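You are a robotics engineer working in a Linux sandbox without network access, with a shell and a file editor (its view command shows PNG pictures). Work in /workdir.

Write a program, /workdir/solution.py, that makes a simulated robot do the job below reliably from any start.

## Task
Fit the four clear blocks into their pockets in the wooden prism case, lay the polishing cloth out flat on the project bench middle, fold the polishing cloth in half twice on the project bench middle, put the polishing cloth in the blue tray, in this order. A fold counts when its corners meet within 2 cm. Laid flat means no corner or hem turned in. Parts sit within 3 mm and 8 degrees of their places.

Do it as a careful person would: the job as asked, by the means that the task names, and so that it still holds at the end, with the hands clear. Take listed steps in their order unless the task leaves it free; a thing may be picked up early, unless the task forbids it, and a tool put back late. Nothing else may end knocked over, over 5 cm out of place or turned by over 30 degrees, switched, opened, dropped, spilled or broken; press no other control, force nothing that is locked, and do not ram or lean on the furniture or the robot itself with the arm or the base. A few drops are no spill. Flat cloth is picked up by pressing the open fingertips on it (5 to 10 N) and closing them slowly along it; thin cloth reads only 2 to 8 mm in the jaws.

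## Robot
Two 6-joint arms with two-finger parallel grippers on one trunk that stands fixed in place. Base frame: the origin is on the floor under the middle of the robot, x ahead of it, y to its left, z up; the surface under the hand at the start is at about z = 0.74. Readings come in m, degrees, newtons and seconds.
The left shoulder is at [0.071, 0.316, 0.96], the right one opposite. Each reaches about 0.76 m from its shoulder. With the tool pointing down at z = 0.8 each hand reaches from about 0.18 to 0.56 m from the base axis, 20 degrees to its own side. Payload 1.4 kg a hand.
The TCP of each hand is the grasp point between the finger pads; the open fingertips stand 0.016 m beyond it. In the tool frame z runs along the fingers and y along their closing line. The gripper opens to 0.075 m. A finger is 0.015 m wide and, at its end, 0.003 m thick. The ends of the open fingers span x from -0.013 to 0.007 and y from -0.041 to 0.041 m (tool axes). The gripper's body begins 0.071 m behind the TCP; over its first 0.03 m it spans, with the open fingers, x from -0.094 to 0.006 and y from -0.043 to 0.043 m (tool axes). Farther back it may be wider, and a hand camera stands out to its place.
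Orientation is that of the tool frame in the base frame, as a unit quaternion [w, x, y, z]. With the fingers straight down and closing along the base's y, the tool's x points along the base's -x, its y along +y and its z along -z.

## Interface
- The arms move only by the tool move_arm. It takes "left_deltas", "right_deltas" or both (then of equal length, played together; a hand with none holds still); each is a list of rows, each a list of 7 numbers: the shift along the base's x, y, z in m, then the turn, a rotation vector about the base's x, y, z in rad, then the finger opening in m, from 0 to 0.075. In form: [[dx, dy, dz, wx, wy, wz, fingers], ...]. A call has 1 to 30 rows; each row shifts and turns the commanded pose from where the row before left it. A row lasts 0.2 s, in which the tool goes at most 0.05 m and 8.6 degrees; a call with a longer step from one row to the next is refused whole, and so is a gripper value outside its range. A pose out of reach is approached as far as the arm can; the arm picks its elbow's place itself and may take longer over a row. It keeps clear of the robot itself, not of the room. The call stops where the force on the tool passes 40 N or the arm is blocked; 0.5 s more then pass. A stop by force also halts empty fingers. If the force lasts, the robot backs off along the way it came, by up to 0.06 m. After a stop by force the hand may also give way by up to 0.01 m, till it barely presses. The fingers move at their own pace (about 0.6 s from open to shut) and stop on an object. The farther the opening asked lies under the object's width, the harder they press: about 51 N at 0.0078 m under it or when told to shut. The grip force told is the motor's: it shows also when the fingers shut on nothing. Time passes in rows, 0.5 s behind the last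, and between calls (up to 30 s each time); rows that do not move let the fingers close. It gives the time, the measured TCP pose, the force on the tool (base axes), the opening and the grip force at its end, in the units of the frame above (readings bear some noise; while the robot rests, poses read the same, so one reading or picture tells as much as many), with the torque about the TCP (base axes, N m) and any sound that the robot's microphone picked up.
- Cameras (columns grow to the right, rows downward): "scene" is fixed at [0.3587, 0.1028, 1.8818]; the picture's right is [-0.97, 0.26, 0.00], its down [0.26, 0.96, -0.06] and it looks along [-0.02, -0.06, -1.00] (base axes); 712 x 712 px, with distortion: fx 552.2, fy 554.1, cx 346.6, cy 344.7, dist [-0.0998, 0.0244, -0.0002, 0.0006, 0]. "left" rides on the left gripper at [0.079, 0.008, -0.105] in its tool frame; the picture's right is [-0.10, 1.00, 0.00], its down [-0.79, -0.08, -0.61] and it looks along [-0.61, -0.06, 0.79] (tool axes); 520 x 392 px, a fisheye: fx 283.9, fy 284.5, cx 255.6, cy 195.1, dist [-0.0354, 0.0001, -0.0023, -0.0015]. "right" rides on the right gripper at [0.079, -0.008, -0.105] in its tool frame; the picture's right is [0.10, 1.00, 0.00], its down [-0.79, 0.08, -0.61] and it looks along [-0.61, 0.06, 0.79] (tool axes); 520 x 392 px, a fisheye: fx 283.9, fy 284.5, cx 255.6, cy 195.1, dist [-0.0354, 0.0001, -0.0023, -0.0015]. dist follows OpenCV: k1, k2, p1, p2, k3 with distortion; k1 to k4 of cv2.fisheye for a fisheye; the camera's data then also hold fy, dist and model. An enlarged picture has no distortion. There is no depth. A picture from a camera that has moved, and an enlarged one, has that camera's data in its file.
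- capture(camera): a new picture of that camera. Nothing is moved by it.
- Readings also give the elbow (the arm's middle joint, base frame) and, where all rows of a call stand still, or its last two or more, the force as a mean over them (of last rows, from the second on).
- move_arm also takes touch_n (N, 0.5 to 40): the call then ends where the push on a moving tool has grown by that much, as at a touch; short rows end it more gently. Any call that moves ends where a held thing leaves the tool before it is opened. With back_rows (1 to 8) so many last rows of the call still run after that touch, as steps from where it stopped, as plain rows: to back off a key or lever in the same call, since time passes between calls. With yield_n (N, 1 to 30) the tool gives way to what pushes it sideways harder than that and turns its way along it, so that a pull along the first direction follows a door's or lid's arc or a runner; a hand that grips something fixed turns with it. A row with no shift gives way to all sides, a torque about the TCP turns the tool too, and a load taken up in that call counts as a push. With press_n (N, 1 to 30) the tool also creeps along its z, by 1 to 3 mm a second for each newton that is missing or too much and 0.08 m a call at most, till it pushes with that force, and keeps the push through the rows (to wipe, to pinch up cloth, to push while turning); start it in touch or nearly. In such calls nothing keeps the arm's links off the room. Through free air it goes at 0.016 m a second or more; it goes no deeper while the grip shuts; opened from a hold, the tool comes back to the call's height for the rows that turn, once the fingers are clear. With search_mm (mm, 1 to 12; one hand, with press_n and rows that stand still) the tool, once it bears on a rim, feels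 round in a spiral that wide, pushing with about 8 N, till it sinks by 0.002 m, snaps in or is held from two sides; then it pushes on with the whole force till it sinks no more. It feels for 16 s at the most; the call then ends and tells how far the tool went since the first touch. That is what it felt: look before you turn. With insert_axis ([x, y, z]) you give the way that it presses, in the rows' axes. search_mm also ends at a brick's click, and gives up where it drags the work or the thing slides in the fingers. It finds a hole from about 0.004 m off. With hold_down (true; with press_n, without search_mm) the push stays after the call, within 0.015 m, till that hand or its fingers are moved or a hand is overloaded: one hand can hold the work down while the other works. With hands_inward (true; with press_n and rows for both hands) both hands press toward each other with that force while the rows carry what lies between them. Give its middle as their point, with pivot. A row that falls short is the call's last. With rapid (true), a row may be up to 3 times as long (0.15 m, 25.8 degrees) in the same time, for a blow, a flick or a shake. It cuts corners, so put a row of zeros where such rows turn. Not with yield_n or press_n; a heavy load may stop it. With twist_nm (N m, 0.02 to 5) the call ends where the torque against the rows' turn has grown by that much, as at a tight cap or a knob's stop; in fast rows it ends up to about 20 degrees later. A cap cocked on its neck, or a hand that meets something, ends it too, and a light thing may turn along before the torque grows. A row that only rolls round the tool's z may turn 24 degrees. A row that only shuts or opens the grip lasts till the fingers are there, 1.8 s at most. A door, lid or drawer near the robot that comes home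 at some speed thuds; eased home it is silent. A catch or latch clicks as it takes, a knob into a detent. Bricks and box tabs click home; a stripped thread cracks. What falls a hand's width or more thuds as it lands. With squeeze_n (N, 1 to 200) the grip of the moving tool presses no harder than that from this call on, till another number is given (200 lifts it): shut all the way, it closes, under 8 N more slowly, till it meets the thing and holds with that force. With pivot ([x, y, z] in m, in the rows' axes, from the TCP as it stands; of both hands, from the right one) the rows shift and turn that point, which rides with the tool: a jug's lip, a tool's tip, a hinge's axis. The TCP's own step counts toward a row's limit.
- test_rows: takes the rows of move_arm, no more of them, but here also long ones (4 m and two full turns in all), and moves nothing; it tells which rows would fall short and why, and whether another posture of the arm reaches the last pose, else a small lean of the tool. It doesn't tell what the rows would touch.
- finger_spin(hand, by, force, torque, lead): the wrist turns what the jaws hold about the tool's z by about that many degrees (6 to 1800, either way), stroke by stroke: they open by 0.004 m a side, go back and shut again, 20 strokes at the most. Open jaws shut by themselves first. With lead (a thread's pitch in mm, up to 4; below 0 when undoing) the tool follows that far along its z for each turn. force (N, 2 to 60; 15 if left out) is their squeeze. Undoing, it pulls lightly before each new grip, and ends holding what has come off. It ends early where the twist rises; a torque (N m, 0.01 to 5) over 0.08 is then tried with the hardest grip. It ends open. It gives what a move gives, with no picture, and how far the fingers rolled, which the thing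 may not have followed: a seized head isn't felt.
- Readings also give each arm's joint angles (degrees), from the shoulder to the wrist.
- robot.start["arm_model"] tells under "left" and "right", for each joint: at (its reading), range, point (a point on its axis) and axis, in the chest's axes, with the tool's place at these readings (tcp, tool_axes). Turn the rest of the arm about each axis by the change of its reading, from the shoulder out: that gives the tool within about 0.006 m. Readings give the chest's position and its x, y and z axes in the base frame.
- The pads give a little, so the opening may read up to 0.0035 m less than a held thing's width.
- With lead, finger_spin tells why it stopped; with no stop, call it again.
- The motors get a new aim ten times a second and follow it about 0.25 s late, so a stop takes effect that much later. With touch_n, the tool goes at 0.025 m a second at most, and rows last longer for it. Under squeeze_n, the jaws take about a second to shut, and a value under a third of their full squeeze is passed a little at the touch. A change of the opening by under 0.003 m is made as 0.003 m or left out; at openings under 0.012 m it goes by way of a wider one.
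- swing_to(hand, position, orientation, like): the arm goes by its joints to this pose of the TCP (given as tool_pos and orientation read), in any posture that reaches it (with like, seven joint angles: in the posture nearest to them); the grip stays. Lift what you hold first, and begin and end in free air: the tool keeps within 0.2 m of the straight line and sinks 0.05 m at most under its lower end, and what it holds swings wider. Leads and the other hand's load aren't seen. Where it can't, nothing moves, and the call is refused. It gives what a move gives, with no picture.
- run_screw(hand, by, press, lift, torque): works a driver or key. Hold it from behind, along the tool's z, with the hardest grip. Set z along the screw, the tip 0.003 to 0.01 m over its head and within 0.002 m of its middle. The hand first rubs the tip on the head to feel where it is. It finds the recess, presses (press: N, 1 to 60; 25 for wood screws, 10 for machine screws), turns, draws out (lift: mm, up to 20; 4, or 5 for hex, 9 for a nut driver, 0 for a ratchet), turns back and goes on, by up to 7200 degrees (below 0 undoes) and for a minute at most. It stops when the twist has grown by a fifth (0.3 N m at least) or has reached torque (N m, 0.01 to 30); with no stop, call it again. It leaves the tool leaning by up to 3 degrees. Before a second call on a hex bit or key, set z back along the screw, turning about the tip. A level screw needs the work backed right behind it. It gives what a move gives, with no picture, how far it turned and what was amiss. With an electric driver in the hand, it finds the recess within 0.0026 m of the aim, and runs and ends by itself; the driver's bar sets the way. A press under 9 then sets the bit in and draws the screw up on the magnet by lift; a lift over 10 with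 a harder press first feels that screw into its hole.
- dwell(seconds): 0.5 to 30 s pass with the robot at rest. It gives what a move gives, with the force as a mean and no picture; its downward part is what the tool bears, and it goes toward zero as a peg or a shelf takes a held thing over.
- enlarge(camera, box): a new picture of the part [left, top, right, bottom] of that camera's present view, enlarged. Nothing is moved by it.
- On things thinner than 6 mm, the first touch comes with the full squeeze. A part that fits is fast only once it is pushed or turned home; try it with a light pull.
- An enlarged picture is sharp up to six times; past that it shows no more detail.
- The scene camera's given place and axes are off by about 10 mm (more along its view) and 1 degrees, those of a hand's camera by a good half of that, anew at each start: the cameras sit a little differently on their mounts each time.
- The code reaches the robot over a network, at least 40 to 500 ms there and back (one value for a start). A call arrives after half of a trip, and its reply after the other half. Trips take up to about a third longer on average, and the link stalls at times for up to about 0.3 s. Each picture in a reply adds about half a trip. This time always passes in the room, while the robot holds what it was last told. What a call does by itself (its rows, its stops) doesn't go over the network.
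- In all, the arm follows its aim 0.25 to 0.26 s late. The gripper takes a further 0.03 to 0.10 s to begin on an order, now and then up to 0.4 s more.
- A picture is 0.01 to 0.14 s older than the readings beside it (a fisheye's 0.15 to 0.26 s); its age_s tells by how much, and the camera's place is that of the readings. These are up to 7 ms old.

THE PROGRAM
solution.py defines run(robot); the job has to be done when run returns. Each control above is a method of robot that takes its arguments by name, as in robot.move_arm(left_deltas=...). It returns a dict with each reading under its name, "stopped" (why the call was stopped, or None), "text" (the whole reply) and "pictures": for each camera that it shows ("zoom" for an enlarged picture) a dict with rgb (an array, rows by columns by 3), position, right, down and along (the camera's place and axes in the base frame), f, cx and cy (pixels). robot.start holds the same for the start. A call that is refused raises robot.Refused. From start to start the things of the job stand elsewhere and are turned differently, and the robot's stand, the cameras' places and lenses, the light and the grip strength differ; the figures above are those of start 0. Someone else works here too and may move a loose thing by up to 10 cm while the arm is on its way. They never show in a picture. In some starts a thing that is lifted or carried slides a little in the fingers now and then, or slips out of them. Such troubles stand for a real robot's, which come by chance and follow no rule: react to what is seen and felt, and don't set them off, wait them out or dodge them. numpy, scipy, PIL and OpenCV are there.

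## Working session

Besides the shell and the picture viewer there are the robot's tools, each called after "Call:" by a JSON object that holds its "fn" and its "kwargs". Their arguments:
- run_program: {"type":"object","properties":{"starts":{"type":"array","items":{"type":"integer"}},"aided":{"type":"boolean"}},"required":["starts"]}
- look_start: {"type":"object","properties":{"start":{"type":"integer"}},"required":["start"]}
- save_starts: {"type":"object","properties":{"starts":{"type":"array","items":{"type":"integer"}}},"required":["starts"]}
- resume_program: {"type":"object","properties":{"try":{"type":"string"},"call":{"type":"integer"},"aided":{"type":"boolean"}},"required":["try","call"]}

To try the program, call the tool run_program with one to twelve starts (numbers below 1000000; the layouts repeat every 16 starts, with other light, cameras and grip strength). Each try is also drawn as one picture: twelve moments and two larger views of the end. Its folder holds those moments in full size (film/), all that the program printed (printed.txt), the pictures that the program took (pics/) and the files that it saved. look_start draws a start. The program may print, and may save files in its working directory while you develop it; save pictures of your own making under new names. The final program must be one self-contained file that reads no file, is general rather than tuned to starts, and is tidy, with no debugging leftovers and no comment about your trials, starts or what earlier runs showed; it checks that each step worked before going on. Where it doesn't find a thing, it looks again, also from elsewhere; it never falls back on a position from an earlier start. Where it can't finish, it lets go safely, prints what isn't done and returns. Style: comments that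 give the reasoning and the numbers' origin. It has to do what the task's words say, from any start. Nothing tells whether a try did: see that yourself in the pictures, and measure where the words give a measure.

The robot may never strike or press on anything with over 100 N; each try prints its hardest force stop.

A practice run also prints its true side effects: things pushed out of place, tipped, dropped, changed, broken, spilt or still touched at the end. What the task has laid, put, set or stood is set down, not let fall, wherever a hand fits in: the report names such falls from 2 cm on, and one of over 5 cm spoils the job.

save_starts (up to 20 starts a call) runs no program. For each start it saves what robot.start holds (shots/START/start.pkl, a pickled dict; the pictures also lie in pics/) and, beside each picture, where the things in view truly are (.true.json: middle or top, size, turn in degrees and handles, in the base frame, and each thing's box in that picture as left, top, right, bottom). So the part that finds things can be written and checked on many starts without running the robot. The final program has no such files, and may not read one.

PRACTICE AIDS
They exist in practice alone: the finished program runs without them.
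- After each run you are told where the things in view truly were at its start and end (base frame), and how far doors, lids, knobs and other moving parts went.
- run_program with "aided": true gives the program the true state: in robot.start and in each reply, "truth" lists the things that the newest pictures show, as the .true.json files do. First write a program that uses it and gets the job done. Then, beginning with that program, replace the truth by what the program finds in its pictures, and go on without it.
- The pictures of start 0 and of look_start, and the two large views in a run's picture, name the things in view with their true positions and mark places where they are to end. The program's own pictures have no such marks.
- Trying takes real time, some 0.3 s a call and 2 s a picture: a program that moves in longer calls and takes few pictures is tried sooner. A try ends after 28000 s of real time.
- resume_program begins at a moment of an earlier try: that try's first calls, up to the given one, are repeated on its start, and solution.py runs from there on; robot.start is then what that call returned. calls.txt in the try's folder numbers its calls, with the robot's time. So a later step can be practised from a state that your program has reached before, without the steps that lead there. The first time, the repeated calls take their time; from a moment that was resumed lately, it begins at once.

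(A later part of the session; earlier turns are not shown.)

View /workdir/v/b.png

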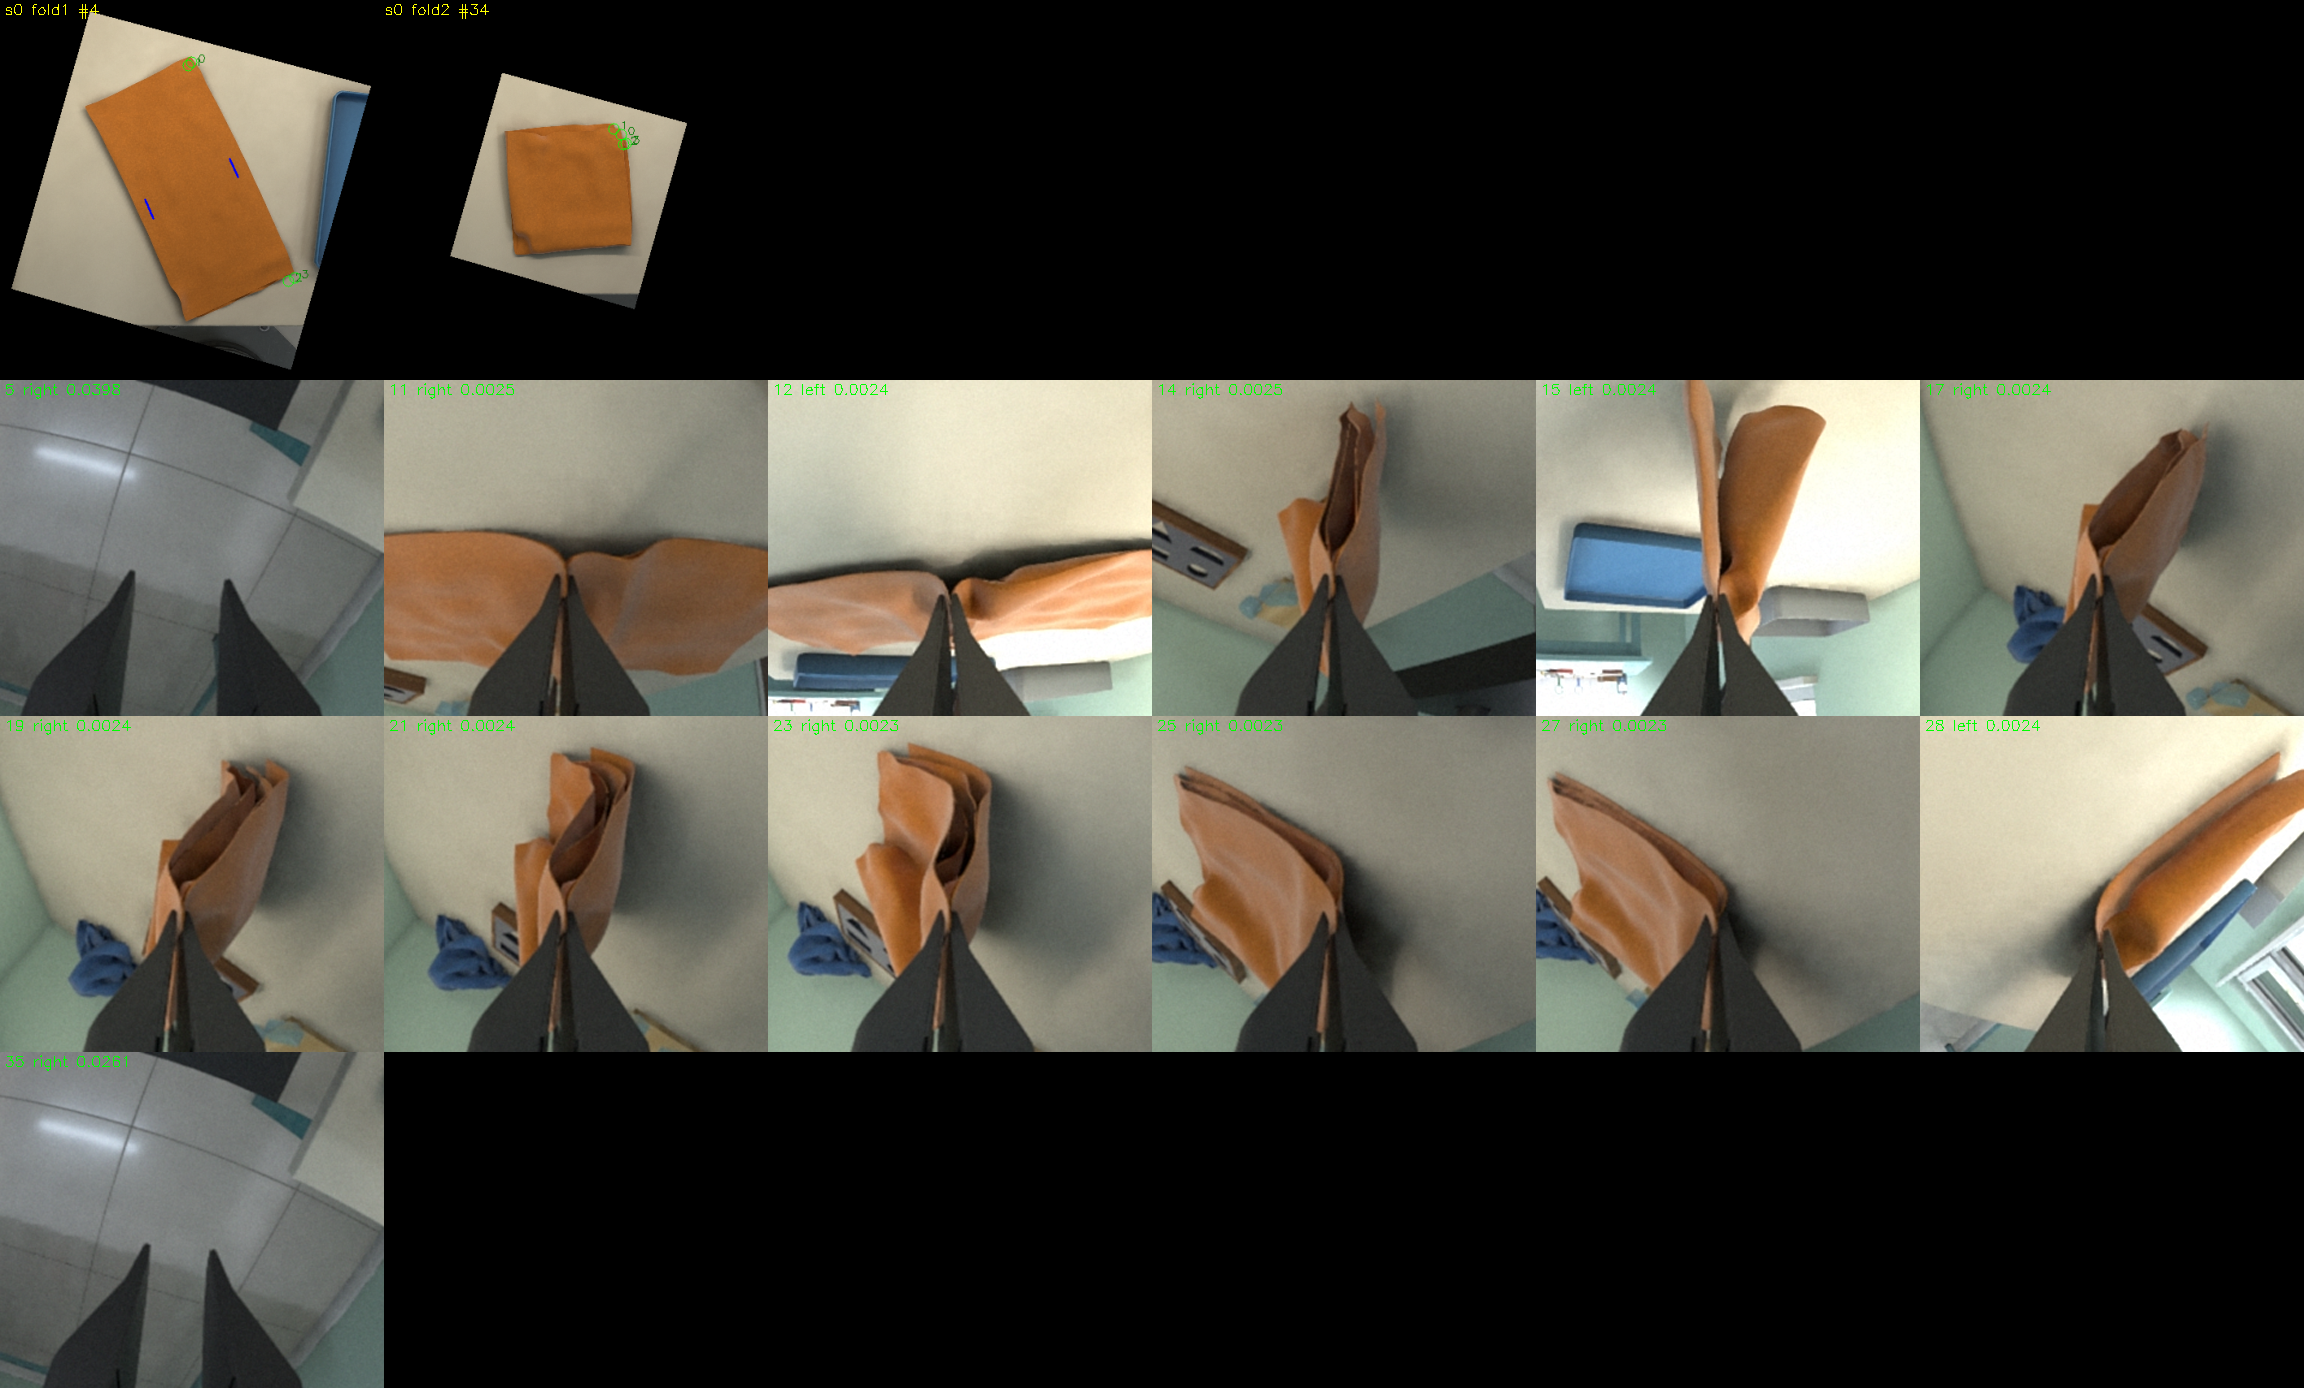

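```bash
cd /workdir; ls; wc -l src/[a-z]_*.py
```

```text
__pycache__
both.sh
build.sh
log.txt
mk.sh
pics
runs
shots
solution.py
src
start0
v
   275 src/a_geom.py
   264 src/b_motion.py
   292 src/c_fit.py
    86 src/d_calib.py
    76 src/e_room.py
    99 src/f_blocks.py
   172 src/g_plan.py
   137 src/h_setup.py
   361 src/i_blockjob.py
    93 src/j_cloth.py
   147 src/k_clothhands.py
   242 src/l_clothjob.py
  2244 total
```

```bash
cd /workdir; cat src/j_cloth.py src/k_clothhands.py
```

```text
# ---------------------------------------------------------------------------
# Seeing the cloth
# ---------------------------------------------------------------------------

SIDE = 0.345

Tip = namedtuple("Tip", "place inward clean")      # clean: from 0 to 1, how like a corner of the cloth it is


def redness(rgb):
    return np.log((rgb[..., 0] + 8) / (rgb[..., 1] + 8))


def line_through(points):
    """The line that fits the points: their middle, its direction from first to last, and how far they stray."""
    middle = points.mean(0)
    _, spreads, axes = np.linalg.svd(points - middle, full_matrices=False)
    return middle, axes[0] * np.sign(axes[0] @ (points[-1] - points[0])), spreads[1] / math.sqrt(len(points))


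class Lie:
    """How the cloth lies, by its outline seen from above."""

    def __init__(self, view, low, high, bare=0.05):
        """`bare` is the redness of the bench."""
        self.plan = plan = Plan(view, low, high, 0.001, BENCH_Z + 0.002)
        mask = plan.seen & (redness(cv2.GaussianBlur(plan.rgb, (0, 0), 0.8)) > bare + CLOTH_RED)
        core = blobs_in(ndimage.binary_opening(mask, iterations=5), 0.003, plan.step)
        if not core:
            raise Trouble("the cloth can't be seen")
        self.mask = ndimage.binary_fill_holes(ndimage.binary_dilation(core[0], iterations=15, mask=ndimage.binary_opening(mask)))
        contour = max(cv2.findContours(self.mask.astype(np.uint8), cv2.RETR_EXTERNAL, cv2.CHAIN_APPROX_NONE)[0], key=len)
        if cv2.contourArea(contour, oriented=True) < 0:
            contour = np.ascontiguousarray(contour[::-1])
        self.rim = plan.place(contour[:, 0])        # anticlockwise
        self.vertices = plan.place(cv2.approxPolyDP(contour, 5, True)[:, 0])
        self.share = self.mask.sum() * plan.step ** 2 / SIDE ** 2
        self.middle = plan.xy[self.mask].mean(0)
        self.depths = cv2.distanceTransform(self.mask.astype(np.uint8), cv2.DIST_L2, 5) * plan.step

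    def depth(self, points):
        """How far points lie inside the outline; 0 outside."""
        return sample(self.depths, (np.asarray(points)[..., :2] - self.plan.low) / self.plan.step)

    def rim_from(self, point):
        return np.roll(self.rim, -np.linalg.norm(self.rim - point, axis=1).argmin(), 0)

    def tips(self):
        """The pointed places of the outline. At a corner of the cloth two straight hems meet squarely."""
        tips = []
        for point in self.vertices:
            rim = self.rim_from(point)
            (a, onward, stray_a), (b, back, stray_b) = line_through(rim[6:55]), line_through(rim[-6:-55:-1])
            angle = (heading(back) - heading(onward)) % (2 * math.pi)
            if 0 < angle < 145 * DEG:
                meeting = a + onward * cross2(b - a, back) / cross2(onward, back)
                blunt = np.linalg.norm(rim - meeting, axis=1).min()
                clean = math.exp(-((angle - 90 * DEG) / (22 * DEG)) ** 2 - ((stray_a + stray_b) / 0.005) ** 2 - (blunt / 0.011) ** 2)
                tips.append(Tip(meeting if blunt < 0.005 else point, unit(onward + back), clean))
        return tips

    def bulge(self, a, b):
        """How far the shorter stretch of the outline between two of its points strays from a straight line."""
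        rim = self.rim_from(a)
        end = np.linalg.norm(rim - b, axis=1).argmin()
        return min(np.abs(cross2(part - a, unit(b - a))).max() for part in (rim[:end + 1], rim[end:]))

    def quadrangle(self):
        """The four corners (anticlockwise) at which lines along the outline's sides meet, and how far
        that figure and the outline are apart at the worst place."""
        corners = cv2.boxPoints(cv2.minAreaRect(self.rim.astype(np.float32))).astype(float)
        corners = corners[::int(np.sign(cross2(corners[1] - corners[0], corners[2] - corners[1])))]
        for _ in range(3):
            lines = []
            for a, b in zip(corners, np.roll(corners, -1, 0)):
                nearest = cdist(np.linspace(a, b, 41)[4:-4], self.rim).argmin(1)
                lines.append(line_through(self.rim[nearest])[:2])
            corners = np.array([p + u * cross2(q - p, v) / (cross2(u, v) + 1e-9) for (p, u), (q, v) in zip(lines[-1:] + lines, lines)])
        apart = cdist(np.linspace(corners, np.roll(corners, -1, 0), 100).reshape(-1, 2), self.rim)
        return corners, max(apart.min(0).max(), apart.min(1).max())


def side_lengths(corners):
    return np.linalg.norm(np.roll(corners, -1, 0) - corners, axis=1)


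def halving_line(corners, direction):
    """The middles of the two opposite sides whose connection runs most nearly in this direction."""
    middles = at_height((corners + np.roll(corners, -1, 0)) / 2, BENCH_Z)
    first = max(range(4), key=lambda i: unit(middles[i - 2] - middles[i]) @ along(direction))
    return middles[first], middles[first - 2]


# ---------------------------------------------------------------------------
# Handling cloth. Moves are given for the fingertips; the hands lean as their reach demands.
# ---------------------------------------------------------------------------

FINGERTIP = vec(0.004, 0, TIP)
PINCH_SPAN = 0.04       # a narrower pinch often fails to raise a pleat in this cloth
PINCH_FORCE = 8.0


def fingertip(T):
    return apply(T, FINGERTIP)


def tip_pose(tip, facing, lean):
    R = tool_axes(facing, lean)
    return pose(R, tip - R @ FINGERTIP)


def stance_of(T):
    """(facing, lean) of a tool whose closing line is level."""
    facing = heading(T[:3, 1]) - math.pi / 2
    return vec(wrap(facing), math.atan2(T[:3, 2] @ along(facing), -T[2, 2]))


class ClothHands:
    def __init__(self, place):
        self.place, self.rig, self.room = place, place.rig, place.room
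        self.facing_play = 30 * DEG

    def strain(self, hand, tip, stance, facing, other):
        """How awkward a stance is where `facing` is wanted; from 50 on it can't be taken.
        `other` is the bulk of the other arm."""
        T = tip_pose(tip, *stance)
        q = hand.joints(T)
        margins = vec((spare(q) - 2 * DEG) / (12 * DEG), self_clearance(q) / 0.02,
                      (self.room.body_clearance(hand, T) - 0.005) / 0.02,
                      1 if other is None else (space_between(hand.bulk(T), other) - 0.015) / 0.04)
        return ((wrap(stance[0] - facing) / self.facing_play) ** 2 + ((stance[1] - 10 * DEG) / (40 * DEG)) ** 2
                + 3 * (np.maximum(0, 1 - margins) ** 2).sum() + 50 * (margins.min() < 0))

    def best_stance(self, hand, tip, facing, near=None, other=None):
        """(strain, stance) for the fingertips at a point; the search starts from the stance `near`."""
        def best_of(stances):
            return min((self.strain(hand, tip, stance, facing, other), *stance) for stance in stances)

        best = (math.inf,) if near is None else best_of([near])
        if best[0] > 50:
            best = min(best, best_of(itertools.product(facing + vec(-50, -25, 0, 25, 50) * DEG, np.arange(-16, 90, 11) * DEG)))
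        for step in vec(8, 4, 2) * DEG:
            while (nearby := best_of(best[1:] + step * np.array([[1, 0], [-1, 0], [0, 1], [0, -1]])))[0] < best[0]:
                best = nearby
        return best[0], vec(*best[1:])

    def poses_for(self, goals, near=None):
        """The summed strain and the tool poses for {hand: (fingertip, facing)}, with the arms clear of each other."""
        stances, strains = {hand: near and stance_of(near[hand]) for hand in goals}, {}
        bulks = {}
        for hand in list(goals) * len(goals):
            other = next((bulk for owner, bulk in bulks.items() if owner is not hand), None)
            strains[hand], stances[hand] = self.best_stance(hand, *goals[hand], stances[hand], other)
            bulks[hand] = hand.bulk(tip_pose(goals[hand][0], *stances[hand]))
            if len(bulks) == 2 and space_between(*bulks.values()) > 0.055:
                break
        return sum(strains.values()), {hand: tip_pose(goals[hand][0], *stances[hand]) for hand in goals}

    def lead(self, *stations, speed=0.12, **options):
        """Leads hands together through stations, each {hand: (fingertip, facing)}. Says whether they got there."""
        hands = list(stations[0])
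        poses, ways = {hand: hand.aim for hand in hands}, {hand: [] for hand in hands}
        last = np.array([[*fingertip(hand.aim), stance_of(hand.aim)[0]] for hand in hands])
        for station in stations:
            goal = np.array([[*station[hand][0], station[hand][1]] for hand in hands])
            goal[:, 3] = last[:, 3] + wrap(goal[:, 3] - last[:, 3])
            pieces = int(np.linalg.norm((goal - last)[:, :3], axis=1).max() / 0.06) + 1
            for marks in np.linspace(last, goal, pieces + 1)[1:]:
                strain, onward = self.poses_for({hand: (mark[:3], mark[3]) for hand, mark in zip(hands, marks)}, poses)
                if strain > 50:
                    log('  strained', marks.ravel(), [stance_of(T) / DEG for T in onward.values()])
                rows = max(rows_needed(poses[hand], onward[hand], speed) for hand in hands)
                for hand in hands:
                    ways[hand] += line(poses[hand], onward[hand], rows=rows)
                poses = onward
            last = goal
        stopped = self.rig.play({hand: eased(hand.aim, way) for hand, way in ways.items()}, **options)
        if stopped:
            log('  STOP', stopped, [l for l in self.rig.robot.last['text'].split('\n') if 'row' in l])
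        return not stopped

    def grip_for(self, hand, lie, point, facing, margin):
        """(strain, pose) of the pinch nearest to a point that has both fingertips `margin` inside the outline."""
        spots = at_height(box_points((-0.05, -0.05, 0), (0.05, 0.05, 0), (51, 51, 1))[:, :2] + point[:2], BENCH_Z)
        tip, stance = spots[np.argmin(np.linalg.norm(spots[:, :2] - point[:2], axis=1) + (lie.depth(spots) < 0.015))], None
        for _ in range(2):
            strain, stance = self.best_stance(hand, tip, facing, stance)
            across = along(stance[0] + math.pi / 2) * (PINCH_SPAN / 2 + 0.0015)
            depths = np.minimum(lie.depth(spots + across), lie.depth(spots - across))
            tip = spots[np.argmin(np.linalg.norm(spots[:, :2] - point[:2], axis=1) + 20 * np.maximum(0, margin - depths))]
        T = tip_pose(tip, *stance)
        return strain + 50 * (self.room.clearance(apply(raised(T, 0.004), finger_points(PINCH_SPAN)), bench=False) < 0.003), T

    def holds(self, hand):
        """Shut on nothing the jaws read 0; one pleat of this cloth reads 1.6 mm."""
        return hand.opening > 0.0007

    def hover(self, poses, span=PINCH_SPAN):
        """Takes hands through free air to just over their pinches."""
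        goals = {hand: (fingertip(T) + 0.085 * EZ, stance_of(T)[0]) for hand, T in poses.items()}
        ways = {hand: free_way(self.room, hand, hand.aim, T) for hand, T in self.poses_for(goals, poses)[1].items()}
        if self.rig.play(ways, {hand: span for hand in ways}):
            log('  STOP hover', [l for l in self.rig.robot.last['text'].split('\n') if 'row' in l])

    def pinch(self, poses, force=PINCH_FORCE, shut=0.0):
        """Presses the open fingertips on the cloth and shuts them slowly; says whether they all hold it."""
        rig, poses = self.rig, dict(poses)
        rig.play({hand: eased(hand.aim, line(hand.aim, raised(T, 0.012), rows=4)) for hand, T in poses.items()})
        ways = {}
        for hand, T in poses.items():
            poses[hand] = T = shifted(T, -np.clip(gap(hand.aim, hand.at)[:3], -0.004, 0.004) * vec(1, 1, 0))
            ways[hand] = line(hand.aim, T, rows=2) + line(T, hand.pressing(T, force), rows=3)
        stopped = rig.play({hand: way + way[-1:] * 9 for hand, way in ways.items()}, {hand: shut + (hand.grip - shut) * np.r_[np.ones(6), np.linspace(1, 0, 8)] for hand in ways})
        if stopped:
            log('  STOP pinch', stopped)
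            rig.play({hand: way[-1:] * 4 for hand, way in ways.items()}, {hand: np.linspace(hand.opening, shut, 4) for hand in ways})
        for hand, T in poses.items():
            log('  ', rig.robot.n, hand.side, 'shut', (gap(T, hand.at) * S6).round(1), 'F', hand.force, hand.opening, rig.robot.last[hand.side + '_grasp_force'], (stance_of(T) / DEG).round())
        rig.play({hand: line(hand.aim, T, rows=2) + [raised(T, 0.012)] for hand, T in poses.items()})
        log('   up', [hand.opening for hand in poses])
        return all(map(self.holds, poses))

    def stretch(self, span):
        """Moves the hands apart along y till the cloth between them is taut, which shows as their lag behind
        their aims (about 2 N at 6 mm each). Gives the distance of the fingertips with that pull eased."""
        left, right = self.rig.hands
        while True:
            distance = (fingertip(left.at) - fingertip(right.at))[1]
            lag = (fingertip(left.aim) - fingertip(right.aim))[1] - distance
            if lag > 0.012 or distance > 1.4 * SIDE or not (self.holds(left) and self.holds(right)):
                return distance - 0.25 * lag
            step = 0.009 + max(0, span - distance) / 2
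            if not self.lead({hand: (fingertip(hand.aim) + EY * hand.sign * step, stance_of(hand.aim)[0]) for hand in (left, right)}, speed=0.08):
                return distance

    def let_go(self, *hands, rise=0.07):
        self.rig.play({hand: [hand.aim] * 4 for hand in hands}, {hand: np.linspace(0.016, PINCH_SPAN, 4) for hand in hands})
        self.lead({hand: (fingertip(hand.aim) + rise * EZ, stance_of(hand.aim)[0]) for hand in hands})
```

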